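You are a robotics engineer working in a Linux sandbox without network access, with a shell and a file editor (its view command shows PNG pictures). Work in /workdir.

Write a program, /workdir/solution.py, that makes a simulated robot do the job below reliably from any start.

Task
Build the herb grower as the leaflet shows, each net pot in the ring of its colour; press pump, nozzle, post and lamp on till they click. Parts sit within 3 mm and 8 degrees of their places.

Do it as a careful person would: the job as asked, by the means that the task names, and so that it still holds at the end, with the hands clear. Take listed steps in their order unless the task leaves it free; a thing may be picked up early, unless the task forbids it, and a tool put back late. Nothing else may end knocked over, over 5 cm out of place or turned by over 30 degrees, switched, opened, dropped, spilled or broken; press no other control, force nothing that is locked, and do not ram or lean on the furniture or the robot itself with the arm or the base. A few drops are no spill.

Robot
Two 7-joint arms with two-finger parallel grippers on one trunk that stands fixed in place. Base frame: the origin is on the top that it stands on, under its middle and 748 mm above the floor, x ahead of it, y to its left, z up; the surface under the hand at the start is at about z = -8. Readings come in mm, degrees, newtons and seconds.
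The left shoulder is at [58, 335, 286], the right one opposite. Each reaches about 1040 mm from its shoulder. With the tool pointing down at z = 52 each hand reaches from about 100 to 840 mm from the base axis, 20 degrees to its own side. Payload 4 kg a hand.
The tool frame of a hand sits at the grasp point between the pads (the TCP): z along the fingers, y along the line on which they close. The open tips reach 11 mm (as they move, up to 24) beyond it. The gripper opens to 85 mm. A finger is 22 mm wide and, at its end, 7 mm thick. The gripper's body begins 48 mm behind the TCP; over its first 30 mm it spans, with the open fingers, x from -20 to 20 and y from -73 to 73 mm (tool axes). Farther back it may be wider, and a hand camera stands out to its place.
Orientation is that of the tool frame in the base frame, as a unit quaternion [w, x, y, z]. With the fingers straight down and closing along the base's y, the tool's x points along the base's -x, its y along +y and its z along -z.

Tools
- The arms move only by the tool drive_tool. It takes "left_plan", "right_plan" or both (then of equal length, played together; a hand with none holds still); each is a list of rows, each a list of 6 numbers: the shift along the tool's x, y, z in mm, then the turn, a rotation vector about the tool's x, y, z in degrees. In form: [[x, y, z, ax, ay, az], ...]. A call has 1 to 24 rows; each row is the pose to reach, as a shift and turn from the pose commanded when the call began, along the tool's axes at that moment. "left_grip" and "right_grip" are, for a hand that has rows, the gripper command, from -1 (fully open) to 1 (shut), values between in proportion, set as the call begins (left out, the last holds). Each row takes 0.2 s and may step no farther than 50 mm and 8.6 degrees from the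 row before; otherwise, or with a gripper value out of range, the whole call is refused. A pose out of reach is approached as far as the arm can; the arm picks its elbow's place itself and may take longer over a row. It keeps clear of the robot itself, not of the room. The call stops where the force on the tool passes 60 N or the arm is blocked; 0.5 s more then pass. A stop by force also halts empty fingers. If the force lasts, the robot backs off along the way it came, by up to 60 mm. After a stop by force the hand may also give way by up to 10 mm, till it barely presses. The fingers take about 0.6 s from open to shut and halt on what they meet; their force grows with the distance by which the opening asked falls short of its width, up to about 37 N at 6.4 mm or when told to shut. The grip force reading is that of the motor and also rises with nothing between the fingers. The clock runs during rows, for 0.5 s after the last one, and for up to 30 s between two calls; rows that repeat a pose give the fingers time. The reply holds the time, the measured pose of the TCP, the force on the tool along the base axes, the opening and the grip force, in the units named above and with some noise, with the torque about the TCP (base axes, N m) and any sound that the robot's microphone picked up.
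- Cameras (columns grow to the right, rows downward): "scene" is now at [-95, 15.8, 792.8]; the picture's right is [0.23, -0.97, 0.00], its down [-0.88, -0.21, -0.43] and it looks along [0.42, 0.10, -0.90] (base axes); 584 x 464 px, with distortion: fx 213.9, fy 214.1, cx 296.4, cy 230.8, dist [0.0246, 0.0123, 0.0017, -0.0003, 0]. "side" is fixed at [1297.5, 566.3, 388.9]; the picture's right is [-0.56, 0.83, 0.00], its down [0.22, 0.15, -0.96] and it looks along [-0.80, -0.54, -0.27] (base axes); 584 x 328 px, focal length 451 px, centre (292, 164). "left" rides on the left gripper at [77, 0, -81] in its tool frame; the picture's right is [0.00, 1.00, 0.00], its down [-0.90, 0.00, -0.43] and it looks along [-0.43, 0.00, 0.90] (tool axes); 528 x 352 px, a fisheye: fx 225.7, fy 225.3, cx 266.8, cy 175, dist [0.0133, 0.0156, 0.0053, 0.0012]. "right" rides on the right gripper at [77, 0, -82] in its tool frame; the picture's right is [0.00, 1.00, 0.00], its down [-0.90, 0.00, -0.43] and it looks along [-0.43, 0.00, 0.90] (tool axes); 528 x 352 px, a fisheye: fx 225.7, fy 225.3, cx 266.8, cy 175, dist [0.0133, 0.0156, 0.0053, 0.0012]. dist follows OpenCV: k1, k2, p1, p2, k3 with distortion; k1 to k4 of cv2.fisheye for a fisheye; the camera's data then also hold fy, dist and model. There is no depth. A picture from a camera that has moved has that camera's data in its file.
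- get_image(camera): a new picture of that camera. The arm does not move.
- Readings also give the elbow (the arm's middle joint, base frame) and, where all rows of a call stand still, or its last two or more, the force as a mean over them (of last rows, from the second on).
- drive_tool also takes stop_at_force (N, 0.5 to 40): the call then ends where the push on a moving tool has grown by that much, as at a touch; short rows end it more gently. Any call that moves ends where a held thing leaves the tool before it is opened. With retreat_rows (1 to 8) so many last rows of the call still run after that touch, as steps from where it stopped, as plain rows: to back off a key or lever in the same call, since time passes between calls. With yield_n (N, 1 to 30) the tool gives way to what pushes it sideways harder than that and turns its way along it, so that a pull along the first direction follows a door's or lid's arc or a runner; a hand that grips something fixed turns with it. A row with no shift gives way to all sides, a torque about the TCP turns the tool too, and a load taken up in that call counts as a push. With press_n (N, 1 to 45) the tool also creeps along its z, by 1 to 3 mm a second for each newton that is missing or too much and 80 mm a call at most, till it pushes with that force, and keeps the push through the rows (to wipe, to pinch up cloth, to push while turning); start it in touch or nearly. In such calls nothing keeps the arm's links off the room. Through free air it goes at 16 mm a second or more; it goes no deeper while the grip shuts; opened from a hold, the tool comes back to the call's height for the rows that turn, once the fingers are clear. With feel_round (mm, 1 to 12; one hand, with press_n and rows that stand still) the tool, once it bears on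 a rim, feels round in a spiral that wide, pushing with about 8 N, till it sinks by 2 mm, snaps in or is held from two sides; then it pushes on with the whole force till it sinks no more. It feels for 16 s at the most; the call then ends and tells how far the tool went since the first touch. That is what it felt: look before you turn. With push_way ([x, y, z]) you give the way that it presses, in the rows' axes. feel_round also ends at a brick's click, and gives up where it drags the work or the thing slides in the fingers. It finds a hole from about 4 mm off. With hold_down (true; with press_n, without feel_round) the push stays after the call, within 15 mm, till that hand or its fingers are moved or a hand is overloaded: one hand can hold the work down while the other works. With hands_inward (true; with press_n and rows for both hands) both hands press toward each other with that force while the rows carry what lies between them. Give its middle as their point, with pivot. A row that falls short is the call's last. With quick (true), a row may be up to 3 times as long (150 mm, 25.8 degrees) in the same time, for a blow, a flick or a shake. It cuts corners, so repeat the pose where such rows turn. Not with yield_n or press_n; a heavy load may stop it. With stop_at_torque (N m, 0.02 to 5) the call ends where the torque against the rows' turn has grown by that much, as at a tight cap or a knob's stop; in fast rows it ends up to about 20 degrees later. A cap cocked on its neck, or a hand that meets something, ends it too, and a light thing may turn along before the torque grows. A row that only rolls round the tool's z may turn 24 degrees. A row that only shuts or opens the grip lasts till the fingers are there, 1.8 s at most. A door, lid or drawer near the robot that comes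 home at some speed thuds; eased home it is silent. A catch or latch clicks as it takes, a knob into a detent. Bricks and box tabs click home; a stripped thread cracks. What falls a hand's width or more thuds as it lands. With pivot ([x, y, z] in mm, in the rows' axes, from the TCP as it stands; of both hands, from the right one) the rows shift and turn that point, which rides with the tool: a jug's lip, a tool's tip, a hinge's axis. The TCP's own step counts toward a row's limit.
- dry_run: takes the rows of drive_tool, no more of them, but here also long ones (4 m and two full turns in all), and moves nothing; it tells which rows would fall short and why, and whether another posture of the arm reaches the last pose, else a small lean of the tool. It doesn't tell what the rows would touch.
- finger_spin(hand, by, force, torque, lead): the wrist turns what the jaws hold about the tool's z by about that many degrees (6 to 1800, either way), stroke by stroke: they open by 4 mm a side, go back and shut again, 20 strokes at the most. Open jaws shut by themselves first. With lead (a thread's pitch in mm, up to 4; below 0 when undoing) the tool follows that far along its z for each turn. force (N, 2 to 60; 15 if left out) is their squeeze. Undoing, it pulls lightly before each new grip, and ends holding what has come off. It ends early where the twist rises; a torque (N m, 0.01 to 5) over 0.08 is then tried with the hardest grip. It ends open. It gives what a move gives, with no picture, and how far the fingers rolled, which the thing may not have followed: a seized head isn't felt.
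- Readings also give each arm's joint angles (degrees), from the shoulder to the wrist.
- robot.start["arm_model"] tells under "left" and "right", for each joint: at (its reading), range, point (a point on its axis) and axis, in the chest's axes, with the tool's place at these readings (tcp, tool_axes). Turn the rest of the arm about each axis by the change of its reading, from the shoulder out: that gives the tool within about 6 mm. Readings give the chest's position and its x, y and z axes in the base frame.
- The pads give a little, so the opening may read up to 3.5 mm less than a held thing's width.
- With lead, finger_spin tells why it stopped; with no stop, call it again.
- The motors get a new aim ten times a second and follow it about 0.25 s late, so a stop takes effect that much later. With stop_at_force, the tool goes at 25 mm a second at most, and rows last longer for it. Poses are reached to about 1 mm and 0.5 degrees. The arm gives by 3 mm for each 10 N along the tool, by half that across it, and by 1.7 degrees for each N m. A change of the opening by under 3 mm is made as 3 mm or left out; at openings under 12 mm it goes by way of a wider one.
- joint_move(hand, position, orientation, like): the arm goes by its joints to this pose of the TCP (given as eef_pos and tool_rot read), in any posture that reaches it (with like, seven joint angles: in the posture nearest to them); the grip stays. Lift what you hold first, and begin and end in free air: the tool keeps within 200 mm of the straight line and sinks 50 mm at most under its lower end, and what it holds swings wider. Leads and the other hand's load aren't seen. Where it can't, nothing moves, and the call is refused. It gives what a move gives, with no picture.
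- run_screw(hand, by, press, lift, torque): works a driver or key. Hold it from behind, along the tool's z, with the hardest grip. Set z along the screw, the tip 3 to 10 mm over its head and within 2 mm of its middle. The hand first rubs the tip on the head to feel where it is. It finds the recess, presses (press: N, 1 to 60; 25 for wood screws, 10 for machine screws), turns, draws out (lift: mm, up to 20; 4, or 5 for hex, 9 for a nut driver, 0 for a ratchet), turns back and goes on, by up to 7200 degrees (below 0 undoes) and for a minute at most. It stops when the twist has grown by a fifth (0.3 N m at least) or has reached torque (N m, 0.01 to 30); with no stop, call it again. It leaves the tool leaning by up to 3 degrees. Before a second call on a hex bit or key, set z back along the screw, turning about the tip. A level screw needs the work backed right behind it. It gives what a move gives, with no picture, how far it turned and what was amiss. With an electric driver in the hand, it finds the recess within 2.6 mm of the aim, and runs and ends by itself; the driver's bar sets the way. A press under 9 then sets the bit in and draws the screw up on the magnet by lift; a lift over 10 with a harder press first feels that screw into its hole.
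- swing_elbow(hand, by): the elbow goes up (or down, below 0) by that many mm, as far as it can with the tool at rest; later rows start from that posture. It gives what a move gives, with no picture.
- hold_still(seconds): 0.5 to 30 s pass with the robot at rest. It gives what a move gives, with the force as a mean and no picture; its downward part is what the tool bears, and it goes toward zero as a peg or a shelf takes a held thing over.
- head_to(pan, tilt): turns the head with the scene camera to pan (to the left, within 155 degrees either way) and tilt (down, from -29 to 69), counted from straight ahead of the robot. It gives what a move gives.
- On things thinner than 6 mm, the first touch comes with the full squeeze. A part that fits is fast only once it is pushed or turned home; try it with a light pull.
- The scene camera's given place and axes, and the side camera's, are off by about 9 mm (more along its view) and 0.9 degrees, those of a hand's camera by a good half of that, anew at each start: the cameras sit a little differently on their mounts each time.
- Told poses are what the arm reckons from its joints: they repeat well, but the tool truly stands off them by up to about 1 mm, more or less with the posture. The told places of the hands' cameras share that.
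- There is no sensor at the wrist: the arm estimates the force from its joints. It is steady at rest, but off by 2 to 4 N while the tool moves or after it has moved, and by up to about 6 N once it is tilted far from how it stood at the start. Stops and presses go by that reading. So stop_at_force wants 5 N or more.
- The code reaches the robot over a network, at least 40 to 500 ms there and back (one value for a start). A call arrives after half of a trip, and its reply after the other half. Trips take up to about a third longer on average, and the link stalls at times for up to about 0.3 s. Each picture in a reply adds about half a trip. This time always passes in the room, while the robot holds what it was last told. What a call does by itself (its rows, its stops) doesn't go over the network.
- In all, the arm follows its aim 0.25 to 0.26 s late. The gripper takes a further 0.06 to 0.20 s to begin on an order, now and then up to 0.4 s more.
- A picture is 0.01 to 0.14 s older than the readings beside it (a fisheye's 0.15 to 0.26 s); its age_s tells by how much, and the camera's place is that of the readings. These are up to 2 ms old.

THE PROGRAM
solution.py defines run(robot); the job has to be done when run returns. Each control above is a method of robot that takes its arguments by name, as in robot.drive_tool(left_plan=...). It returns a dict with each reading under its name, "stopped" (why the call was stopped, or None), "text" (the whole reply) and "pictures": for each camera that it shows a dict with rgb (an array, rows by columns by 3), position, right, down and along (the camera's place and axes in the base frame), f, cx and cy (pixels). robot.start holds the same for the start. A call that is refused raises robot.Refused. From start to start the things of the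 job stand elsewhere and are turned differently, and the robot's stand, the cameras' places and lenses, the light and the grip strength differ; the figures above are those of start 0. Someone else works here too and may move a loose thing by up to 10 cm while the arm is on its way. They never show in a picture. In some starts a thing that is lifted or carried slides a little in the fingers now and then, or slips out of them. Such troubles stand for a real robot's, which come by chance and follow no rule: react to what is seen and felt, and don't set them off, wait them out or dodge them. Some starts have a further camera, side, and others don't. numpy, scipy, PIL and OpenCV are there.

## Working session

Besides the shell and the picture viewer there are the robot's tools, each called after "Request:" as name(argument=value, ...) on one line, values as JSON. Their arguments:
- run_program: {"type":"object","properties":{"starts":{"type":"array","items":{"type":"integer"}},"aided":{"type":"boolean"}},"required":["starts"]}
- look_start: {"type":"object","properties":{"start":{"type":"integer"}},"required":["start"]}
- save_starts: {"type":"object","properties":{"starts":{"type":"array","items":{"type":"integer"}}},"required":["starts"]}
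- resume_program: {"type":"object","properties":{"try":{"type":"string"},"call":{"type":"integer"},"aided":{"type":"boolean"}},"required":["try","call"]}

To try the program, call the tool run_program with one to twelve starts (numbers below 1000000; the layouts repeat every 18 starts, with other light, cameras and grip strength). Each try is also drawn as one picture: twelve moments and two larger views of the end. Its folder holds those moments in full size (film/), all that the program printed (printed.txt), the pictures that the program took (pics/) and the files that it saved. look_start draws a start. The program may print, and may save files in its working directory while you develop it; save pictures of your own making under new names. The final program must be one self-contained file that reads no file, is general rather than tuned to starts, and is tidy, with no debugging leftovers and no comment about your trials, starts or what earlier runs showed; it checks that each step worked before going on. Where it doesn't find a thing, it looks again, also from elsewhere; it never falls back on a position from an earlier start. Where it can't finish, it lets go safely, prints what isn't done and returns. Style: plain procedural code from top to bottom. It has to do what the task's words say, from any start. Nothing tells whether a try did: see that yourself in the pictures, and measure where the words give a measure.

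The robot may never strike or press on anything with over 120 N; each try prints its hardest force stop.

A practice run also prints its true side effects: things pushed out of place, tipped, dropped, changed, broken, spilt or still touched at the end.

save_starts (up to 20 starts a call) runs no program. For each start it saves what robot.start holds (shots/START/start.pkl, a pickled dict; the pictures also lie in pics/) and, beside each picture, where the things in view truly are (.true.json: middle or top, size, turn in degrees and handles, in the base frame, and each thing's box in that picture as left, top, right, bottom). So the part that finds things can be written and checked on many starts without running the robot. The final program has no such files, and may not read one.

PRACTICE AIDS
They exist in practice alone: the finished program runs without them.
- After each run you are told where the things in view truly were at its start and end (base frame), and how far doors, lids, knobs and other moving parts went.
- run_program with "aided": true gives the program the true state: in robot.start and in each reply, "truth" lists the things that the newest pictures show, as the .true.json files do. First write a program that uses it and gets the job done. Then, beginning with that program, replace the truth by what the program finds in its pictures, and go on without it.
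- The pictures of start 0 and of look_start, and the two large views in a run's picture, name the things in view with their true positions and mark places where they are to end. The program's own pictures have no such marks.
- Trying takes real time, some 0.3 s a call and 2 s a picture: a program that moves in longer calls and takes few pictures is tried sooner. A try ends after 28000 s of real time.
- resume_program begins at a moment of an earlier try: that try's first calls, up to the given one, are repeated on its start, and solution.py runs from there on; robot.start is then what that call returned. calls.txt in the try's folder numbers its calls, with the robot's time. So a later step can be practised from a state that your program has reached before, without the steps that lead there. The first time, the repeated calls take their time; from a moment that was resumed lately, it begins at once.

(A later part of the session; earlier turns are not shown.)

```bash
cd /workdir && cat src/f_plan.py
```

```text
# ---------------------------------------------------------------- planning grips

GRIPS = {       # yaw, width, point of contact, depth of the tips past it, their lowest z, range of tilts
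    'pump': [(90, 42, (0, 0, 20), 7, 3, 0, 150), (0, 32, (0, 0, 22), 7, 3, 0, 90),
             (90, 42, (0, 0, 15), 0, -9, 60, 180), (0, 32, (0, 0, 15), 0, -9, 60, 180)],
    'nozzle': [(0, 28, (0, 0, 19), 9, 2, 0, 30), (0, 28, (0, 0, 18), 3, 0, 0, 180),
               (0, 18.2, (0, 0, 3), 4, -20, 105, 180)],
    'float': [(0, 8, (0, 0, 73), 9, 0, 0, 45), (0, 26.8, (0, 0, 13), 4, 2, 0, 120),
              (0, 6.4, (0, 0, 37), 5, 0, 60, 120)],
    'filter': [(0, 34, (0, 0, 25), 8, 2, 0, 30), (0, 34, (0, 0, 18), 0, 0, 0, 180),
               (90, 18, (0, 0, 18), 2, 0, 0, 180)],
    'deck': [(90, 10, (0, 2, 20), 6.5, 13.5, 0, 45)],
    'pot': [(0, 34.6, (0, 0, 39), 3.3, 35.7, 0, 15), (0, 41, (0, 0, 33), 8, 0, 0, 180),
            (0, 26.4, (0, 0, 7), 4, -20, 105, 180)],
    'pellet': [(0, 22.6, (0, 0, 46), 5, 40, 0, 30), (0, 22.6, (0, 0, 32), 2, 0, 0, 180)],
    'dome': [(0, 42, (0, 0, 13), 7, 3, 0, 180)],
    'cap': [(0, 34, (0, 0, 14), 4.5, 9.5, 0, 22), (0, 34, (0, 0, 14), 3, 0, 0, 180),
            (0, 34, (0, 0, 10), 2.5, -20, 150, 150)],
    'post': [(0, 20, (0, 0, 163), 12, 0, 0, 8), (90, 26, (0, 0, 163), 12, 0, 0, 8),
             (90, 26, (0, 0, 115), 5, 0, 0, 105), (0, 20, (0, 0, 115), 6, 0, 0, 105),
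             (90, 26, (0, 0, 135), -1, 0, 0, 75)],
    'lamp': [(90, 24.8, (0, -3, 14), 8, 4, 0, 45), (90, 24.8, (0, -3, 12), 3, -9, 120, 180)]}
TILTS = (0, 8, 15, 22, 30, 45, 60, 75, 90, 105, 120, 135, 150, 180)
PRESS_ON = {'pump': (30.6, 15), 'nozzle': (22.6, 0), 'post': (193.6, 0), 'lamp': (22.4, 0)}     # z, opening
LET_FALL = {'pellet': 2}          # let go this far over the seat, as the fingers don't fit in
ROOMS = {1: 5, 2: 3, 3: 1.8, 5: 0.8, 8: 0.3, 13: 0}     # what it costs to have only so much room
MAP_CORNER, MAP_SIZE = np.array([-300, -1000]), (1500, 2000)
REGRIP_COST = 3


def grips(kind):
    """The ways to hold a part: the tool's pose in the part's frame and the width."""
    ways = []
    for yaw, width, point, depth, lowest, least, most in GRIPS[family(kind)]:
        for tilt in sorted({sign * tilt for tilt in TILTS if least <= tilt <= most for sign in (-1, 1)}):
            sine, cosine = abs(np.sin(np.radians(tilt))), np.cos(np.radians(tilt))
            above = SHAPES[kind].corners[:, 2].max() - point[2]
            if above * cosine > 50 and above * sine < 55:       # the part's top would meet the palm
                continue
            lift = max(0, lowest + 11 * sine + depth * cosine - point[2])
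            for flip in (0, 180) if len(symmetries(kind)) == 1 else (0,):
                pose = raised(pointing(point, yaw + flip, tilt), lift) @ frame((0, 0, depth - tip_reach(width)))
                ways.append(SimpleNamespace(pose=pose, width=width))
    return ways


def symmetries(kind):
    step = 10 if family(kind) in ROUND else 360 if kind in ('deck', 'lamp') else 180
    return np.array([turn('z', yaw) for yaw in range(0, 360, step)])


def hand_points(gap):
    """Points on the surface of the hand, in the tool frame."""
    clouds = []
    for number, box in enumerate(hand_boxes(gap)):
        spacing = 4.5 if number < 4 else 8 if number < 8 else 14 if number < 11 else 30
        points = grid(*[np.linspace(low, high, int((high - low) / spacing) + 2) for low, high in box])
        clouds.append(points[np.isclose(points[:, :, None], box).any((1, 2))])
    return np.concatenate(clouds)


def height_map(things):
    """The height of whatever stands on each square millimetre of the table."""
    heights = np.full(MAP_SIZE, world.table, np.float32)
    for x, y in [(0, 0), (60, 330), (60, -330)] - MAP_CORNER:       # the robot's own columns
        cv2.circle(heights, (int(y), int(x)), 60, 200, -1)
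    for thing in things:
        corners = apply(thing.pose, SHAPES[thing.kind].corners)[:, :2] - MAP_CORNER
        (x0, y0), (x1, y1) = np.clip([corners.min(0), corners.max(0) + 2], 0, MAP_SIZE).astype(int)
        patch = heights[x0:x1, y0:y1]
        places = grid(range(x0, x1), range(y0, y1)) + MAP_CORNER
        patch[:] = np.maximum(patch, tops(SHAPES[thing.kind].solids, thing.pose, places).reshape(patch.shape))
    return heights


def widened(heights, margin):
    form = cv2.MORPH_ELLIPSE if margin < 15 else cv2.MORPH_RECT
    return cv2.dilate(heights, cv2.getStructuringElement(form, (2 * margin + 1,) * 2))


def sunk(heights, points):
    """How far the deepest of each set of points lies under the height map."""
    cells = (points[..., :2] - MAP_CORNER + 0.5).astype(int).clip(0, np.array(MAP_SIZE) - 1)
    return (heights[cells[..., 0], cells[..., 1]] - points[..., 2]).max(-1)


def arm_sunk(heights, hand, tools):
    """How far the arm's links would dip into the height map at these tool poses."""
    arm = posture(hand, tools)
    links = np.r_[np.linspace(arm.wrist, arm.elbow, 6), np.linspace(arm.elbow, arm.shoulder, 9)[:-2]]
    return sunk(widened(heights, 55), np.moveaxis(links, 0, -2) - 72 * UP)


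def rate_poses(heights, tools, widths, steepest=0.42):
    """For tool poses (..., grips, 4, 4): what each costs either hand, and the room round the fingers."""
    lean, slant = angle(tools[..., :3, 2], -UP), abs(tools[..., 2, 1])
    costs = []
    for hand in SIDES:
        effort = np.maximum(strain(hand, tools), strain(hand, raised(tools, 100)))
        free = (lean < 98) & (slant < steepest) & (effort < 1) & (arm_sunk(heights, hand, tools) < 0)
        flat = np.diag([1, 1, 0.15, 1])
        failed = sum(alike(flat @ tools, flat @ pose, 28) for pose in world.failures[hand])
        costs.append(np.where(free, 3 * effort ** 2 + lean / 40 + 10 * slant + 4 * failed, np.inf))
    room, crowding = np.zeros(lean.shape), np.full(lean.shape, np.inf)
    clear = np.isfinite(costs).any(0)
    clouds = {width: hand_points(width + 5) for width in set(widths)}
    for margin, cost in ROOMS.items():
        wide = widened(heights, margin)
        for index in zip(*np.nonzero(clear)):
            clear[index] = sunk(wide, apply(tools[index], clouds[widths[index[-1]]])) < -1
        room[clear], crowding[clear] = margin, cost
    return np.array(costs) + crowding, room


def free_spots(thing, heights, near):
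    """A few roomy places on the table, not far from near."""
    cells = np.ix_(MAP_X - MAP_CORNER[0], MAP_Y - MAP_CORNER[1])
    room = CELL * ndimage.distance_transform_edt(world.table_top & (heights[cells] < world.table + 2)).ravel()
    places = grid(MAP_X, MAP_Y)
    reach = norm(np.c_[places[:, 0] - 60, abs(places[:, 1]) - 330], axis=1)
    merit = room.clip(0, 130) - 0.1 * norm(places - near[:2], axis=1) - 0.5 * (abs(reach - 440) - 100).clip(0)
    merit[room < min(SHAPES[thing.kind].radius, 100) + 20] = -np.inf
    spots = []
    while len(spots) < 4 and np.isfinite(merit.max()):
        spots.append(places[merit.argmax()])
        merit[norm(places - spots[-1], axis=1) < 110] = -np.inf
    return spots


def plan_move(thing, seat, held=None, drags=()):
    """How to take the thing to its seat, or else to a free spot from which it can go there.

    Without a seat it is only put out of the way. With held it is in that grip already.
    With drags it is first dragged in the best of these ways.
    """
    kind, heights = thing.kind, height_map(besides(thing))
    ways = [SimpleNamespace(pose=inv(held.pose), width=held.width)] if held else grips(kind)
    holds, widths = np.array([way.pose for way in ways]), [way.width for way in ways]

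    def rate(poses):
        return rate_poses(heights, np.array(poses)[..., None, :, :] @ holds, widths, 0.8 if SHAPES[kind].large else 0.42)

    turns = symmetries(kind)[::3 if drags and family(kind) in ROUND else 1]
    if held:
        taking = np.array([[[0 if hand == held.hand else np.inf]] for hand in SIDES])
        take_room = np.zeros((1, 1))
    else:
        poses = [frame(drag.shift) @ thing.pose for drag in drags] or [thing.pose]
        taking, take_room = rate(np.concatenate([pose @ turns for pose in poses]))
        taking += np.repeat([drag.cost for drag in drags] or [0], len(turns))[:, None]
        taking += np.array([0.5 * (hand in world.parked) for hand in SIDES])[:, None, None]
    ends, ending, end_room = np.zeros((0, 4, 4)), taking[:, :0], take_room[:0]
    if seat:
        ends = raised(seat.base.pose @ seat.pose, LET_FALL.get(kind, 0)) @ turns
        ending, end_room = rate(ends)
        lean = angle(holds[:, :3, 2], -UP)
        ending += np.where(lean < 32, lean / (3 if kind in PRESS_ON else 15), np.inf)
    seats = len(ends)

    def total():
        return taking.min(1, keepdims=True) + ending

    spots = free_spots(thing, heights, thing.last_pose[:3, 3])
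    if spots and total().min(initial=np.inf) > REGRIP_COST + 1:
        stops = np.array([resting(kind, turn('z', yaw) @ attitude, spot, world.table) for spot in spots
                          for attitude in rests(kind) if attitude[2, 2] > -0.2 for yaw in range(0, 360, 30)])
        stops = stops[:, None] @ turns[::max(1, len(turns) // 2)]
        stopping, stop_room = rate(stops)
        lying = 2.0 * (stops[:, :1, 2, 2:3] < 0.9)
        onward, via = ending.min(1, initial=np.inf), stopping + lying
        for _ in range(2 if seat and not held else 0):      # up to two stops on the way
            leaving = (stopping + onward[:, None, None]).min((0, 2, 3))
            via = stopping + lying + REGRIP_COST + leaving[:, None, None]
            onward = np.minimum(onward, via.min((1, 2)))
        ends = np.r_[ends, stops.reshape(-1, 4, 4)]
        ending = np.concatenate([ending, via.reshape(2, -1, len(ways)) + 10 * bool(held)], 1)
        end_room = np.r_[end_room, stop_room.reshape(-1, len(ways))]
    if np.isinf(total()).all():
        return None
    hand, end, way = np.unravel_index(total().argmin(), ending.shape)
    start = taking[hand, :, way].argmin()
    if drags:
        return drags[start // len(turns)]
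    seat = seat if end < seats else None
    return SimpleNamespace(
        thing=thing, hand=list(SIDES)[hand], grip=turns[start] @ holds[way], width=widths[way], seat=seat,
        end=inv(seat.base.pose if seat else frame()) @ ends[end] @ inv(turns[start]), cost=total().min(),
        take_gap=widths[way] + 5 + take_room[start, way], end_gap=widths[way] + 5 + end_room[end, way])


def destination(plan):
    return plan.seat.base.pose @ plan.end if plan.seat else plan.end


def safe_heights(hand, poses, gap):
    """The heights of the TCP at which arm, hand and load pass over everything, for each pose."""
    held, heights = world.held[hand], height_map(besides())
    points = hand_points(gap)
    if held:
        points = np.r_[points, apply(held.pose, SHAPES[held.thing.kind].points)]
    unseen = 240 if any(thing.kind == 'post' or thing is grower() for thing in lost()) else 88
    ceiling = np.maximum(widened(heights, 16) + 14, world.table + unseen)
    poses = np.array([raised(pose, sunk(ceiling, apply(pose, points))) for pose in poses])
    for _ in range(3):
        poses[:, 2, 3] += arm_sunk(heights, hand, poses).clip(0, 50)
    return poses[:, 2, 3]


def plan_drag(thing, seat):
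    """How to pull a thing that no grip can reach into the open, with the finger tips on its top."""
    model, heights = SHAPES[thing.kind], height_map(besides(thing))
    points, centre = apply(thing.pose, model.points), middle(thing)
    places = centre[:2] + grid(*2 * [np.linspace(-0.3, 0.3, 5) * model.radius])
    spots = np.c_[places, tops(model.solids, thing.pose, places)]
    spot = spots[(spots[:, 2] - 0.15 * norm(places - centre[:2], axis=1)).argmax()]
    tools = np.array([raised(pointing(spot, yaw, tilt) @ frame((0, 0, -tip_reach(0))), 4 * abs(tilt) / 30)
                      for yaw, tilt in grid(range(0, 360, 15), (0, -15, 15, -30, 30))])
    shifts = [turn('z', yaw)[:3, 0] * length for yaw, length in grid(range(0, 360, 20), (18, 35, 60))]
    costs, _ = rate_poses(heights, np.array([tools] + [frame(shift) @ tools for shift in shifts]), [-5] * len(tools))
    room = ndimage.distance_transform_edt(heights < points[:, 2].min() + 5).clip(0, 25)
    drags = []
    for shift, cost in zip(shifts, np.moveaxis(costs[:, :1] + costs[:, 1:], 1, 0)):
        path = np.linspace(0, shift, 7)[:, None]
        rubbing = (sunk(heights, (points + path)[..., None, :]) > 1.5).mean(1)
        falls = sunk(heights, centre[None] + shift) < points[:, 2].min() - centre[2] - 25
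        if np.isfinite(cost.min()) and rubbing.max() <= rubbing[0] + 0.03 and on_table(centre + 1.5 * shift) and not falls:
            hand, tool = np.unravel_index(cost.argmin(), cost.shape)
            crowding = sunk(-room, (points + shift)[:, None] * (1, 1, 0)).mean()
            drags.append(SimpleNamespace(thing=thing, hand=list(SIDES)[hand], touch=tools[tool], shift=shift,
                                         cost=cost.min() + 0.05 * norm(shift) + 0.5 * crowding + 50 * rubbing.mean()))
    return drags and (plan_move(thing, seat, drags=drags) or min(drags, key=lambda drag: drag.cost))
```

```bash
cd /workdir && cat src/g_skills.py
```

```text
# ---------------------------------------------------------------- going and looking

SURVEY = {      # x, y, yaw and tilt of the tool for a look at the whole table
    'right': [(470, -230, 135, 5), (560, -280, 75, 15), (430, -200, -10, 25), (540, -60, -55, 20),
              (660, -120, 0, 20), (630, 90, 25, 20), (480, 120, 90, 30)],
    'left': [(470, 370, -135, 5), (480, 470, -80, 15), (690, 430, -45, 25), (400, 400, 10, 25),
             (700, 240, 0, 25), (540, 200, 55, 20), (630, 50, -25, 20), (480, 20, -90, 30)]}


def at_height(pose, z):
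    return raised(pose, z - pose[2, 3])


def travel(hand, target, gap=None):
    """Goes up and over everything to the target, or to the lowest safe place above it.

    The other arm makes way first.
    """
    for other in set(SIDES) - world.parked - {hand}:
        park(other)
    if twisted(hand):
        untwist(hand)
    start = tool_pose(hand)
    rows = [start] + glide(hand, start, at_height(target, start[2, 3]), 38)
    heights = safe_heights(hand, rows, max(gap or 0, opening(hand)))
    heights[-1] = max(heights[-1], target[2, 3])
    numbers = np.arange(len(rows))
    heights = np.maximum(heights, start[2, 3] - 25 * numbers)
    heights = (heights - 25 * (abs(numbers[:, None] - numbers) - 1).clip(0)).max(1)
    heights = np.minimum(np.maximum.accumulate(heights), np.maximum.accumulate(heights[::-1])[::-1])
    rows = [at_height(row, z) for row, z in zip(rows, heights)]
    world.parked.discard(hand)
    if heights[0] > start[2, 3] + 3 and not move(hand, rows[0], step=30):
        return False
    arrived = drive(hand, rows[1:] + rows[-1:], gap) and alike(tool_pose(hand), rows[-1], 9)
    if not arrived and not dropped(hand):
        world.failures[hand].append(target)
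    lift_elbow(hand)
    return arrived


def parking(hand):
    return pointing((400, 540 * SIDES[hand], 330), -50 * SIDES[hand])


def untwist(hand):
    """Takes the arm by its joints to a plain posture over its parking place."""
    height = 400 if world.held[hand] else 340
    move(hand, at_height(tool_pose(hand), height))
    goal = at_height(parking(hand), height)
    orientation = np.roll(Rotation.from_matrix(goal[:3, :3]).as_quat(), 1)
    with suppress(world.robot.Refused):
        note(world.robot.joint_move(hand=hand, position=goal[:3, 3].tolist(), orientation=orientation.tolist(),
                                    like=[-32, 15, 0, 90, 0, 75, 82]))


def park(hand):
    for _ in range(2):
        if hand in world.parked or travel(hand, parking(hand)):
            break
        holding(hand)
    world.parked.add(hand)


def survey_views():
    views = []
    for hand, stops in SURVEY.items():
        for x, y, yaw, tilt in stops:
            travel(hand, pointing((x, y, 300), yaw, tilt), None if holding(hand) else 85)
            views.append(take_view(hand))
    return views


def views_round(point, distance=270):
    """Pictures of a point from up to four sides, by the hand that gets round it best."""
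    choices = []
    for hand in SIDES:
        poses = np.array([pointing(point, yaw, tilt) @ frame((0.43 * distance - 77, 0, 81 - 0.9 * distance))
                          for yaw, tilt in grid(range(0, 360, 20), (0, 15, 30))])
        poses[:, 2, 3] = np.maximum(poses[:, 2, 3], safe_heights(hand, poses, 85))
        poses = poses[strain(hand, poses) < 0.9]
        eyes, chosen = (poses @ (77, 0, -81, 1))[:, :2], []
        spacing = norm(eyes - point[:2], axis=1)
        while len(chosen) < 4 and spacing.max(initial=0) > 45:
            chosen.append(spacing.argmax())
            spacing = norm(eyes[:, None] - eyes[chosen], axis=2).min(1)
        merit = len(chosen) - 0.5 * (hand in world.parked) - 2 * bool(world.held[hand])
        choices.append((merit, hand, sorted(poses[chosen], key=lambda pose: posture(hand, pose).roll)))
    _, hand, poses = max(choices, key=lambda choice: choice[0])
    views = []
    for pose in poses:
        travel(hand, pose, None if holding(hand) else 85)
        views.append(take_view(hand))
    return views


def exposed(thing):
    """Whether a part that is built in just rests in its seat, with nothing put over it."""
    stack = [seat for seat in world.steps if seat.done and seat.base is grower()
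             and np.array_equal(seat.pose[:2, 3], thing.seat.pose[:2, 3])]
    return thing.kind not in PRESS_ON and bool(stack) and stack[-1] is thing.seat


def review(views):
    """Brings the places of all things up to date with the views, and looks for lost ones."""
    for large in (True, False):
        for thing in besides():
            centre = middle(thing) if thing.pose is not None else None
            if centre is None or SHAPES[thing.kind].large != large or (thing.seat and not exposed(thing)):
                continue
            near = [view for view in nearest_views(views, centre, 5) if norm(camera(view)[:3, 3] - centre) < 450]
            if len(near) > 1 and not (sits_right(thing, thing.seat, near) if thing.seat else track(thing, near) > SEEN):
                if thing.seat:
                    thing.seat.done, thing.seat = False, None
                set_pose(thing, None)
        find([thing.kind for thing in lost() if SHAPES[thing.kind].large == large], views, upset=True)
        named('leaflet').pose = named('leaflet').last_pose      # it stays in the way, seen or not


def look_round(thing):
    """Finds the thing anew in views round its last place, and returns these."""
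    x, y, _ = apply(thing.last_pose, SHAPES[thing.kind].centre)
    views = views_round(np.array([x, y, world.table + 35]))
    if thing is not grower() and not thing.seat:
        set_pose(thing, None)
    review(views)
    return views


def search(thing):
    """Looks round where the thing was last, and all over the table unless it shows plainly there."""
    views = look_round(thing)
    if thing.pose is None or (thing.mark < 0.5 and not SHAPES[thing.kind].large):
        set_pose(thing, None)
        review(views + survey_views())
        views = look_round(thing)
    return views


def survey():
    """Finds the table and the parts, and how the hand cameras really sit."""
    for hand in SIDES:
        move(hand, at_height(tool_pose(hand), 330))
    views = survey_views()
    calibrate_by_fingers(views)
    kinds = [thing.kind for thing in world.things]
    for _ in range(6):
        before = dict(world.mount)
        for thing in world.things:
            thing.pose = None
        find(['tank', 'deck', 'lamp'], views)
        calibrate(views, besides(), (6, 6, 4, 4, 3, 3, 2))
        if all(alike(before[hand], world.mount[hand], 0.8) for hand in SIDES):
            break
    find(['leaflet'], views)
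    find(kinds, views)
    calibrate(views, besides(named('leaflet')), (3, 2, 2))
    labels, _ = ndimage.label(ndimage.binary_opening(overhead(views, world.table)['wood'] > 0.7, iterations=3))
    cells = np.argwhere(labels == np.bincount(labels[labels > 0], minlength=2).argmax())
    world.table_top = cv2.fillConvexPoly(np.zeros(labels.shape, np.uint8), cv2.convexHull(cells[:, ::-1]), 1) > 0


def unchanged(thing, view):
    """Measures a thing and its neighbours again. False if one of them has been moved."""
    same = True
    for other in [thing] + [t for t in besides(thing) if not t.seat]:
        before, model = middle(other), SHAPES[other.kind]
        if norm(before - middle(thing)) < model.radius + 100:
            if newly_missed(other, track(other, [view]), SEEN if other is thing else FAINT):
                search(other)
                return False
            same &= norm(before - middle(other)) < (10 if model.large else 5)
    return same


def newly_missed(thing, score, least):
    """Whether a thing fails to show, though it did the last time that it was looked for."""
    before, thing.missed = thing.missed, score < least
    return thing.missed and (not before or score < 0.12)


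def sits_right(thing, seat, views):
    """Whether the views show the part in its seat, and not just near it."""
    goal, others = place(seat), besides(thing)
    snug, _ = best_fit(thing.kind, [goal], views, others, np.array([1, 1, 0.3, 0.3, 0.3, 1]))
    starts = [raised(goal @ tilt, 5) for tilt in [frame()] + [turn(a, t) for a in 'xy' for t in (-15, 15)]]
    loose, _ = best_fit(thing.kind, starts, views, others, np.array([3, 3, 0.3, 1, 1, 1]), enough=1)
    return snug is None or snug > max(0.3, (loose or 0) - 0.1)


# ---------------------------------------------------------------- taking and putting

SQUEEZES = {'filter': 4, 'pot': 4.5, 'pellet': 4, 'dome': 4}       # the rest get the full grip
PEEKS = {'deck': (-40, 0, -50), 'lamp': (0, 40, 0)}     # from where the load doesn't hide the seat
RIMS = {        # how far over its seat a part is held up if it misses the opening
    'pump': 8, 'nozzle': 13, 'float': 21, 'filter': 8, 'deck': 20, 'pot': 32, 'pellet': 38,
    'dome': 18, 'cap': 8, 'post': 33, 'lamp': 17}


def lower(hand, z, step=5, limit=9):
    """Goes straight down to z and stops at a touch. Returns how far the TCP stayed above it."""
    start = tool_pose(hand)
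    end = at_height(start, z)
    drive(hand, glide(hand, start, end, step) + [end], stop_at_force=limit)
    return tool_pose(hand)[2, 3] - z


def rise(hand):
    pose = tool_pose(hand)
    return move(hand, at_height(pose, max(safe_heights(hand, [pose], opening(hand))[0], pose[2, 3] + 30)), step=25)


def dropped(hand):
    return bool(world.held[hand]) and opening(hand) < world.held[hand].empty + 0.8


def holding(hand):
    """Whether the hand still has its load. One that has slipped out is left to come to rest."""
    held = world.held[hand]
    if held:
        held.thing.last_pose = tool_pose(hand) @ held.pose
    if dropped(hand):
        world.held[hand] = None
        note(world.robot.hold_still(seconds=3))
    return bool(world.held[hand])


def take(plan):
    """Looks at the thing again, grips it and lifts it. True if it is then in the hand."""
    thing, hand = plan.thing, plan.hand
    if not travel(hand, raised(thing.pose @ plan.grip, 55), 85) or not unchanged(thing, take_view(hand)):
        return False
    grasp = thing.pose @ plan.grip
    there = move_exactly(hand, at_height(grasp, tool_pose(hand)[2, 3] - 5), plan.take_gap)
    there = there and lower(hand, grasp[2, 3]) < 2
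    if there and track(thing, [take_view(hand)]) > FAINT and alike(grasp, thing.pose @ plan.grip, 12):
        empty = max(0, plan.width - SQUEEZES.get(family(thing.kind), 9))
        set_fingers(hand, empty)
        if max(plan.width - 3.6, empty + 0.8) < opening(hand) < plan.width + 2.5:
            world.held[hand] = SimpleNamespace(thing=thing, hand=hand, width=plan.width, empty=empty, misses=0,
                                               pose=inv(tool_pose(hand)) @ thing.pose)
            thing.pose, thing.missed = None, False
            rise(hand)
            return holding(hand)
        set_fingers(hand, plan.take_gap)
    world.failures[hand].append(grasp)
    rise(hand)
    search(thing)
    return False


def drag(plan):
    """Sets the shut finger tips lightly on the thing and draws it along."""
    hand, touch = plan.hand, plan.touch
    world.failures[hand].append(touch)
    if travel(hand, raised(touch, 40), 0) and move_exactly(hand, raised(touch, 15)):
        if lower(hand, touch[2, 3] - 8, 2.5, 6) < 12:
            press(hand, touch[2, 3] - 10, 5, keep=True)
            move(hand, frame(plan.shift) @ tool_pose(hand), step=4)
            drive(hand, 2 * [raised(tool_pose(hand), 15)])
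    rise(hand)
    search(plan.thing)


def measure_load(hand, view):
    """Sees how the load really sits in the fingers. False if it doesn't show as it should."""
    held, model = world.held[hand], SHAPES[world.held[hand].thing.kind]
    bare = SimpleNamespace(**{**vars(view), 'loads': []})
    pad = view.tool @ frame((0, 0, tip_reach(held.width) - 8))
    starts = [raised(pad @ turn('y', tilt) @ inv(pad) @ view.tool @ held.pose, -slide)
              for slide in (0, 4, 8, 13, -4) for tilt in (0, -8, 8)]
    loose = 1 if model.large else 2
    spread = np.array([1.5, 0.6, 1.2, 0.4 * loose, loose, 0.5])
    score, pose = best_fit(held.thing.kind, starts, [bare], besides(), spread, view.tool[:3, :3], 0.75)
    if (score or 0) > SEEN:
        held.pose = inv(view.tool) @ pose
        view.loads = [(model, pose)]
    return score is None or score > FAINT


def aim(plan):
    """Where the tool has to be for its load to be at the plan's end."""
    return destination(plan) @ inv(world.held[plan.hand].pose)


def sight(plan, earlier=()):
    """Measures the load and its seat in a new view. None if the plan no longer holds."""
    if not holding(plan.hand):
        return None
    view, before = take_view(plan.hand), aim(plan)
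    if not measure_load(plan.hand, view) and plan.seat:
        return None
    if plan.seat and newly_missed(plan.seat.base, see_base(plan.seat, [view, *earlier]), SEEN):
        rise(plan.hand)
        search(grower())
        return None
    return view if apart(before, aim(plan)) < 25 and angle(before[:3, 2], aim(plan)[:3, 2]) < 12 else None


def see_base(seat, views):
    return track(seat.base, views, (1.5, 1.5, 0.2, 0, 0, 0.3) if seat.kind == 'lamp' else (3, 3, 0.7, 0, 0, 2))


def press(hand, deepest, limit, guided=-np.inf, keep=False):
    """Pushes down in steps, giving way sideways, till it clicks or the force reaches the limit.

    Below the height guided the part is in its opening, and the push may be as hard as the
    grip can pass on. The push is taken back at the end, unless it is to be kept.
    """
    clicks, rest, lead = world.clicks, force(hand), np.zeros(3)
    for _ in range(30):
        now, push = tool_pose(hand), force(hand)[2]
        if world.clicks > clicks or push > (30 if now[2, 3] < guided else limit) or now[2, 3] < deepest:
            break
        step = np.r_[0.1 * (force(hand) - rest)[:2], -3 if push < 42 else -2]
        if not drive(hand, 2 * [frame(step) @ now]):
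            return
        lead += (tool_pose(hand) - now)[:3, 3] - step
    if lead[2] > 3 and not keep:
        now = tool_pose(hand)
        drive(hand, glide(hand, now, frame(lead - UP) @ now, 8))


def press_with_tips(thing, hand):
    """Presses a part that stands in its seat from above, with the finger tips."""
    height, gap = PRESS_ON[thing.kind]
    x = tool_pose(hand)[:3, 0]
    target = pointing(apply(thing.pose, (0, 0, height + tip_reach(gap))), np.degrees(np.arctan2(x[1], x[0])))
    move_exactly(hand, raised(target, 30), gap)
    if lower(hand, target[2, 3] - 2, 2.5, 7) < 15:
        press(hand, target[2, 3] - 4, 51)
    move(hand, raised(target, 45), step=20)


def set_in(plan, end):
    """Lowers the load from just over the opening into its seat, by touch. True if it is in."""
    hand, kind, z = plan.hand, plan.thing.kind, end[2, 3]
    rim = RIMS[family(kind)]
    if not move_exactly(hand, raised(end, rim + 4)):
        return False
    short = lower(hand, z - 2, 2.5, 7) - 2
    if short > rim + 2.5 or not holding(hand):
        return False
    if kind in PRESS_ON:
        if world.clicks < plan.seat.clicks:
            press(hand, z - 4, 22, z + rim - 3)
        return world.clicks >= plan.seat.clicks or tool_pose(hand)[2, 3] < z + rim - 4
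    if short > 2.5:
        press(hand, z + 1.5, 11)
    return tool_pose(hand)[2, 3] < z + 4.2


def put(plan):
    """Carries the load to the plan's end, sets it down there and lets go. True if it got there."""
    thing, hand, seat = plan.thing, plan.hand, plan.seat
    rim = RIMS[family(thing.kind)] if seat else 12
    peeks = seat and thing.kind in PEEKS
    arrived = travel(hand, raised(aim(plan), rim + 22) @ frame(PEEKS[thing.kind] if peeks else (0, 0, 0)))
    first = sight(plan)
    if not first or not arrived:
        return False
    move(hand, at_height(aim(plan), tool_pose(hand)[2, 3]))
    for nudge in [(0, 0, 0), (0, 0, 0), (1.5, 0, 0), (-1.5, 0, 0), (0, 1.5, 0), (0, -1.5, 0)]:
        if holding(hand):
            move(hand, raised(aim(plan), rim + 8), step=20)
        if not sight(plan, [first] if peeks else []):
            return False
        if not seat:
            move(hand, raised(aim(plan), rim + 4))
            lower(hand, aim(plan)[2, 3] - 2.5, 2.5, 6)
        if (not seat or set_in(plan, frame(nudge) @ aim(plan))) and holding(hand):
            set_fingers(hand, plan.end_gap)
            world.held[hand] = None
            set_pose(thing, place(seat) if seat else plan.end)
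            rise(hand)
            return True
    rise(hand)
    look_round(grower())
    return False


def set_down(hand):
    """Lets go of the load just as it hangs, low over a free part of the table."""
    held = world.held[hand]
    thing, pose = held.thing, tool_pose(hand) @ held.pose
    ends = [resting(thing.kind, turn('z', yaw) @ frame(rotation=pose[:3, :3]), spot, world.table) @ inv(held.pose)
            for spot in free_spots(thing, height_map(besides()), parking(hand)[:3, 3]) for yaw in range(0, 360, 30)]
    end = min(ends, key=lambda end: strain(hand, end), default=at_height(tool_pose(hand), world.table))
    travel(hand, raised(end, 40))
    lower(hand, end[2, 3] - 3, 5, 6)
    holding(hand)
    set_fingers(hand, held.width + 20)
    world.held[hand] = None
    rise(hand)
```

```bash
cd /workdir && cat src/h_main.py; cat dev/log.py; cat dev/drops.py; cat dev/drops.cfg; cat mk.py ed.py
```

```text
# ---------------------------------------------------------------- the job

PARTS = (['tank', 'deck', 'lamp', 'leaflet', 'post', 'pump', 'filter', 'nozzle', 'cap']
         + [colour + ' pot' for colour in POT_COLOURS] + ['float'] + 4 * ['pellet'] + 4 * ['dome'])
MOST_TRIES = 16


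def leaflet_steps():
    """The seats in the leaflet's order, each with the number of clicks heard once it is filled."""
    tank, deck, post = named('tank'), named('deck'), named('post')
    steps = [('pump', tank, (0, 0, FLOOR)), ('nozzle', tank, (0, 0, FLOOR + 32.3)),
             ('float', tank, FLOAT_AT + (FLOOR,)), ('filter', tank, FILTER_AT + (FLOOR,)),
             ('deck', tank, (0, 0, DECK_SEAT))]
    steps += [(kind, deck, at + (z,)) for kind, z in (('pot', -20.3), ('pellet', -16.3), ('dome', 14.7)) for at in RINGS]
    steps += [('cap', deck, CAP_AT + (3.1,)), ('post', deck, POST_AT + (-31.8,)), ('lamp', post, (0, 0, 177))]
    clicks = np.cumsum([kind in PRESS_ON for kind, _, _ in steps])
    return [SimpleNamespace(kind=kind, base=base, pose=frame(at), clicks=count, done=False, tries=0)
            for (kind, base, at), count in zip(steps, clicks)]


def inspect(seat):
    """Looks over all that is built before the next stage. Before the pots it reads the rings."""
    views = search(grower())
    if seat.kind == 'pot' and grower().pose is not None:
        for step, colour in zip([step for step in world.steps if step.kind == 'pot'], ring_colours(views)):
            step.kind = colour + ' pot'


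def confirm(thing, seat, hand):
    """Checks a part that has been set in: by its click, after a press if need be, or by a look."""
    if thing.kind in PRESS_ON and world.clicks < seat.clicks:
        press_with_tips(thing, hand)
    views = [take_view(hand)]
    see_base(seat, views)
    if not (world.clicks >= seat.clicks if thing.kind in PRESS_ON else sits_right(thing, seat, views)):
        views = views_round(middle(thing))
        see_base(seat, views)
        if thing.kind in PRESS_ON or not sits_right(thing, seat, views):
            set_pose(thing, None)
            review(views)
            return
    tick_off(thing, seat)


def tick_off(thing, seat):
    seat.done = True
    if thing.kind == 'deck':
        seat.base.seat = SimpleNamespace(base=thing, pose=inv(seat.pose))
    else:
        thing.seat = seat
    set_pose(thing, place(seat))


def in_seat(thing, seat):
    """Whether a part that was found anew has come to rest in this seat."""
    return (world.clicks >= seat.clicks and apart(thing.pose, place(seat)) < 3
            and alike(thing.pose @ symmetries(thing.kind), place(seat), 12).any())


def install(seat):
    """One try at filling the seat. It may end with the part only put down for a better grip."""
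    held = next((world.held[hand] for hand in SIDES if holding(hand)), None)
    loose = [thing for thing in world.things if thing.kind == seat.kind and not thing.seat]
    known = [thing for thing in loose if thing.pose is not None]
    if grower().pose is None or not (held or known):
        return search(grower() if grower().pose is None else loose[0])
    for step in [step for step in world.steps if step.kind == seat.kind and not step.done]:
        for thing in known:
            if in_seat(thing, step):
                return tick_off(thing, step)
    known = [thing for thing in known if middle(thing)[2] > world.table + DECK_SEAT] or known
    if held:
        held.misses += 1
        plans = [plan_move(held.thing, seat if held.thing.kind == seat.kind and held.misses < 3 else None, held)]
    else:
        plans = [plan_move(thing, seat) for thing in known]
    plan = min(filter(None, plans), key=lambda plan: plan.cost, default=None)
    if plan is None:
        way = None if held else plan_drag(known[0], seat)
        return drag(way) if way else set_down(held.hand) if held else search(known[0])
    if not ((held or take(plan)) and put(plan)):
        if plan.thing.pose is None and not holding(plan.hand):
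            search(plan.thing)
    elif plan.seat:
        confirm(plan.thing, seat, plan.hand)
    elif plan.end[2, 2] < 0.9:      # laid on its side, it may have rolled
        search(plan.thing)


def build():
    """Works through the steps till all are done or one has failed too often."""
    for _ in range(3):
        if any(named(kind).pose is None for kind in ('tank', 'deck', 'leaflet')):
            survey()
    while named('leaflet').pose is not None:
        seat = next((seat for seat in world.steps if not seat.done), None)
        if seat is None or seat.tries >= MOST_TRIES:
            return
        seat.tries += 1
        with suppress(world.robot.Refused):
            if seat.kind == 'pot' or (seat.kind in ('deck', 'post') and seat.tries == 1):
                inspect(seat)
            else:
                install(seat)


def run(robot):
    vars(world).update(
        robot=robot, reply=robot.start, clicks=0, parked={'right'}, chance=np.random.default_rng(0),
        table=-5.0, table_top=np.ones((len(MAP_X), len(MAP_Y)), bool),
        mount={hand: frame() for hand in SIDES}, casts={hand: [] for hand in SIDES},
        held={hand: None for hand in SIDES}, failures={hand: [] for hand in SIDES},
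        things=[SimpleNamespace(kind=kind, pose=None, seat=None, mark=0, missed=False, last_pose=frame((550, 100, 0)))
                for kind in PARTS])
    world.steps = leaflet_steps()
    build()
    for hand in SIDES:
        if holding(hand):
            set_down(hand)
        park(hand)
    left = [seat.kind for seat in world.steps if not seat.done]
    print('Not done: ' + ', '.join(left) if left else 'The herb grower is built.')
import re,pickle,time,os,copy,traceback,glob
cv2.setNumThreads(1)
np.set_printoptions(suppress=True,precision=1,linewidth=200)
D=SimpleNamespace(n=0,depth=0,f=None)
def log(*a):
    if D.f is None: D.f=open('log.txt','a')
    print(' '*D.depth+' '.join(str(x) for x in a),file=D.f,flush=True)
def six(T):
    if T is None: return 'None'
    s=swing_between(UP if T[2,2]>-0.2 else -UP,T[:3,2]);x=Rotation.from_rotvec(-s).apply(T[:3,0]);s=np.degrees(s)
    return '[%.1f %.1f %.1f |%.1f %.1f y%.1f]'%(*T[:3,3],s[0],s[1],np.degrees(np.arctan2(x[1],x[0])))
def brief(a):
    if isinstance(a,np.ndarray): return six(a) if a.shape==(4,4) else str(a)
    if isinstance(a,float): return '%.2f'%a
    if isinstance(a,(list,)): return '[%d]'%len(a)
    if isinstance(a,tuple): return '('+', '.join(brief(x) for x in a)+')'
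    if hasattr(a,'grip'): return 'PLAN %s %s cost %.1f seat %s gaps %.0f/%.0f/%.0f from %s to %s'%(a.thing.kind,a.hand,a.cost,bool(a.seat),a.width,a.take_gap,a.end_gap,six(a.thing.pose@a.grip) if a.thing.pose is not None else 'hand',six(destination(a)@a.grip))
    if hasattr(a,'kind'): return a.kind
    if hasattr(a,'shift'): return 'DRAG %s %s'%(a.hand,a.shift)
    if hasattr(a,'rgb'): return 'view%d'%a.n
    return str(a)[:60]
def state(): return {k:v for k,v in vars(world).items() if k not in('robot','reply')}
class Proxy:
    def __init__(s,r): s.r=r;s.start=r.start;s.Refused=r.Refused
    def __getattr__(s,name):
        def call(**k):
            try: r=getattr(s.r,name)(**k)
            except s.r.Refused as e:
                log('#REFUSED',name,str(e)[:200]);raise
            D.n+=1
            if 'left_eef_pos' in r:
                for h in [h for h in SIDES if h+'_plan' in k or k.get('hand')==h]:
                    w,x,y,z=r[h+'_tool_rot']
                    log('#%d %.1fs %s %s n%d'%(D.n,r['clock'],name[:5],h[0],len(k.get(h+'_plan',[]))),six(frame(r[h+'_eef_pos'],Rotation.from_quat([x,y,z,w]).as_matrix())),'F',np.array(r[h+'_force']),'gap %.1f/%.0f'%(r[h+'_finger_gap'],r[h+'_finger_force']),'HEARD '+str(r['heard']) if r.get('heard') else '','STOP '+str(r['stopped'])[11:].replace('the force on the tool changed by as much as was asked','touch').split(';')[0][:90] if r['stopped'] else '')
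                    if len(k.get(h+'_plan',[0]*9))>8: print(D.n,h,r[h+'_joint angles'],file=open('joints.txt','a'))
                m=re.search(r'hardest press of base.*|.* out of reach.*',r['text'])
                if m and m[0]!=getattr(D,'last',None): D.last=m[0];log('STOP note',m[0][:150])
                if r.get('heard') and name=='hold_still': log('HEARD',r['heard'])
            elif r.get('heard'): log('HEARD(img)',r['heard'])
            return r
        return call
def wrap(name,after=None,quiet=False):
    f=globals()[name]
    def g(*a,**k):
        t=time.process_time()
        if not quiet: log('>'+name,*[brief(x) for x in a])
        D.depth+=1
        pre=after(a,None) if after else None
        try: r=f(*a,**k)
        finally: D.depth-=1
        t=time.process_time()-t
        log('<'+name,*([brief(x) for x in a[:1]] if quiet else []),brief(r),after(a,pre) if after else '','cpu%.1f'%t if t>1 else '')
        return r
    globals()[name]=g
def _moved(a,pre):
    if pre is None: return [a[0].pose]
    return brief(D.score)+' '+six(a[0].pose)+' d'+six(inv(pre[0])@a[0].pose) if pre[0] is not None and a[0].pose is not None else six(a[0].pose)
def _load(a,pre):
    h=world.held[a[0]]
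    if not h: return 'nothing'
    if pre is None: return [h.pose]
    c=frame(SHAPES[h.thing.kind].centre);return brief(D.score)+' '+six(tool_pose(a[0])@h.pose)+' in tool d %s rot %s'%(((h.pose@c)-(pre[0]@c))[:3,3],Rotation.from_matrix((h.pose@inv(pre[0]))[:3,:3]).as_rotvec(degrees=True))
_tv=take_view
def take_view(hand):
    v=_tv(hand);v.n=D.n;os.makedirs('views',exist_ok=True)
    d={k:x for k,x in vars(v).items() if k not in('fingers','loads','colours','rgb')};d['rgb']=v.rgb.astype(np.uint8)
    pickle.dump((d,{k:x for k,x in state().items() if k!='table_top'}),open('views/%04d.pkl'%D.n,'wb'));log('view',D.n,hand)
    return v
for n in 'take put press press_with_tips search survey confirm drag untwist set_down'.split():
    if n in globals(): wrap(n)
wrap('plan_move',quiet=True)
_bf=best_fit
def best_fit(*a,**k):
    r=_bf(*a,**k);D.prev=getattr(D,'score',None);D.score=r[0];return r
wrap('sits_right',lambda a,pre:[1] if pre is None else brief(D.prev)+' '+brief(D.score),True)
wrap('track',_moved,True);wrap('measure_load',_load,True)
_find=find
def find(kinds,views,upset=False):
    m=lost();t=time.process_time();_find(kinds,views,upset)
    for x in m:
        if upset and x.kind in kinds: log('FOUND',x.kind,'%d%%'%(100*x.mark),six(x.pose),'v%d'%len(views))
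_install=install
def install(seat,*a):
    log('=====',seat.kind,'call',D.n,'table %.1f'%world.table)
    os.makedirs('states',exist_ok=True);pickle.dump((state(),D.n,world.reply['clock']),open('states/%04d.pkl'%D.n,'wb'))
    if seat.kind==globals().get('STOP_AT'): raise SystemExit
    return _install(seat,*a)
_survey=survey
def survey():
    if world.reply['clock']<5: return _survey()
    here=os.getcwd().split('_start')[-1].split('_')[0]
    for f in sorted(glob.glob('/workdir/runs/*_start%s*/states/*.pkl'%here))[::-1]:
        st,n,clock=pickle.load(open(f,'rb'))
        if f.split('/')[3] in open('/workdir/dev/resume.txt').read().split() and abs(clock-world.reply['clock'])<0.3:
            vars(world).update(st);D.n=n;log('resumed from',f);return
    raise RuntimeError('no state %s %s'%(os.getcwd(),world.reply['clock']))
_run=run
def run(robot):
    t=time.time()
    try: _run(Proxy(robot))
    except SystemExit: pass
    except Exception:
        log(traceback.format_exc());print(traceback.format_exc()[-500:])
    log('END calls',D.n,'clock',world.reply['clock'],'real %.0f cpu %.0f'%(time.time()-t,time.process_time()))
    for t in world.things: log('FINAL',t.kind,bool(t.seat),six(t.pose))
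    pickle.dump((state(),D.n,world.reply['clock']),open('final.pkl','wb'))
import random
exec(open('/workdir/dev/drops.cfg').read())
D.plan=None;D.dropped={}
_take=take
def take(plan):
    k=family(plan.thing.kind);n=D.dropped.get(id(plan.thing),0)
    D.plan=random.randint(3,20) if n<MAXD and random.random()<PDROP.get(k,0) else None
    return _take(plan)
_drive=drive
def drive(hand,poses,gap=None,**o):
    h=world.held[hand]
    if not h or D.plan is None: return _drive(hand,poses,gap,**o)
    if o: D.plan=None;return _drive(hand,poses,gap,**o)
    if D.plan>=len(poses): D.plan-=len(poses);return _drive(hand,poses,gap,**o)
    k=D.plan;D.plan=None;D.dropped[id(h.thing)]=D.dropped.get(id(h.thing),0)+1
    if k: _drive(hand,poses[:k],gap)
    log('STOP SYNTHETIC DROP',h.thing.kind,six(tool_pose(hand)@h.pose))
    _drive(hand,(poses[k:k+2]+poses[k:k+2][-1:])[:2],min(85,h.width+25))
    _drive(hand,[tool_pose(hand)],h.empty)
    return False
_install2=install
def install(seat):
    if seat.tries>GIVE_UP and not any(world.held.values()):
        log('STOP GAVE UP',seat.kind)
        if seat.kind in('pump','nozzle','float','filter','deck','post'): raise SystemExit
        for s in world.steps:
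            if norm(s.pose[:2,3]-seat.pose[:2,3])<1 and s.base is seat.base: s.done=True
        return
    _install2(seat)
PDROP=dict(pump=.4,nozzle=.6,float=.6,filter=.6,deck=.5,pot=.3,pellet=.3,dome=.3,cap=.7,post=.4,lamp=.7);MAXD=1;GIVE_UP=8
import sys,glob
# mk.py [piece-letters|all] [dev files...]
which=sys.argv[1] if len(sys.argv)>1 else 'all'
fs=[f for f in sorted(glob.glob('/workdir/src/*.py')) if which=='all' or f.split('/')[-1][0] in which]
src=''.join(open(f).read() for f in fs).rstrip('\n')+'\n'
open('/workdir/sol.py','w').write(src)
for f in sys.argv[2:]: src+='\n\n'+open('/workdir/dev/'+f+'.py').read()
open('/workdir/solution.py','w').write(src)
compile(src,'solution.py','exec')
import glob
def rep(a,b,n=1):
    hit=[f for f in glob.glob('/workdir/src/*.py') if a in open(f).read()]
    assert len(hit)==1,(hit,a[:60]);s=open(hit[0]).read();assert n==0 or s.count(a)==n,(s.count(a),a[:60]);open(hit[0],'w').write(s.replace(a,b))
def fn(name,new):
    import re
    hit=[f for f in glob.glob('/workdir/src/*.py') if '\ndef %s('%name in open(f).read()];assert len(hit)==1,(name,hit)
    s=open(hit[0]).read();i=s.index('\ndef %s('%name)+1;j=s.find('\n\n\n',i);j=len(s) if j<0 else j+3
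    open(hit[0],'w').write(s[:i]+(new.strip('\n')+'\n\n\n' if new.strip() else '')+s[j:])
```

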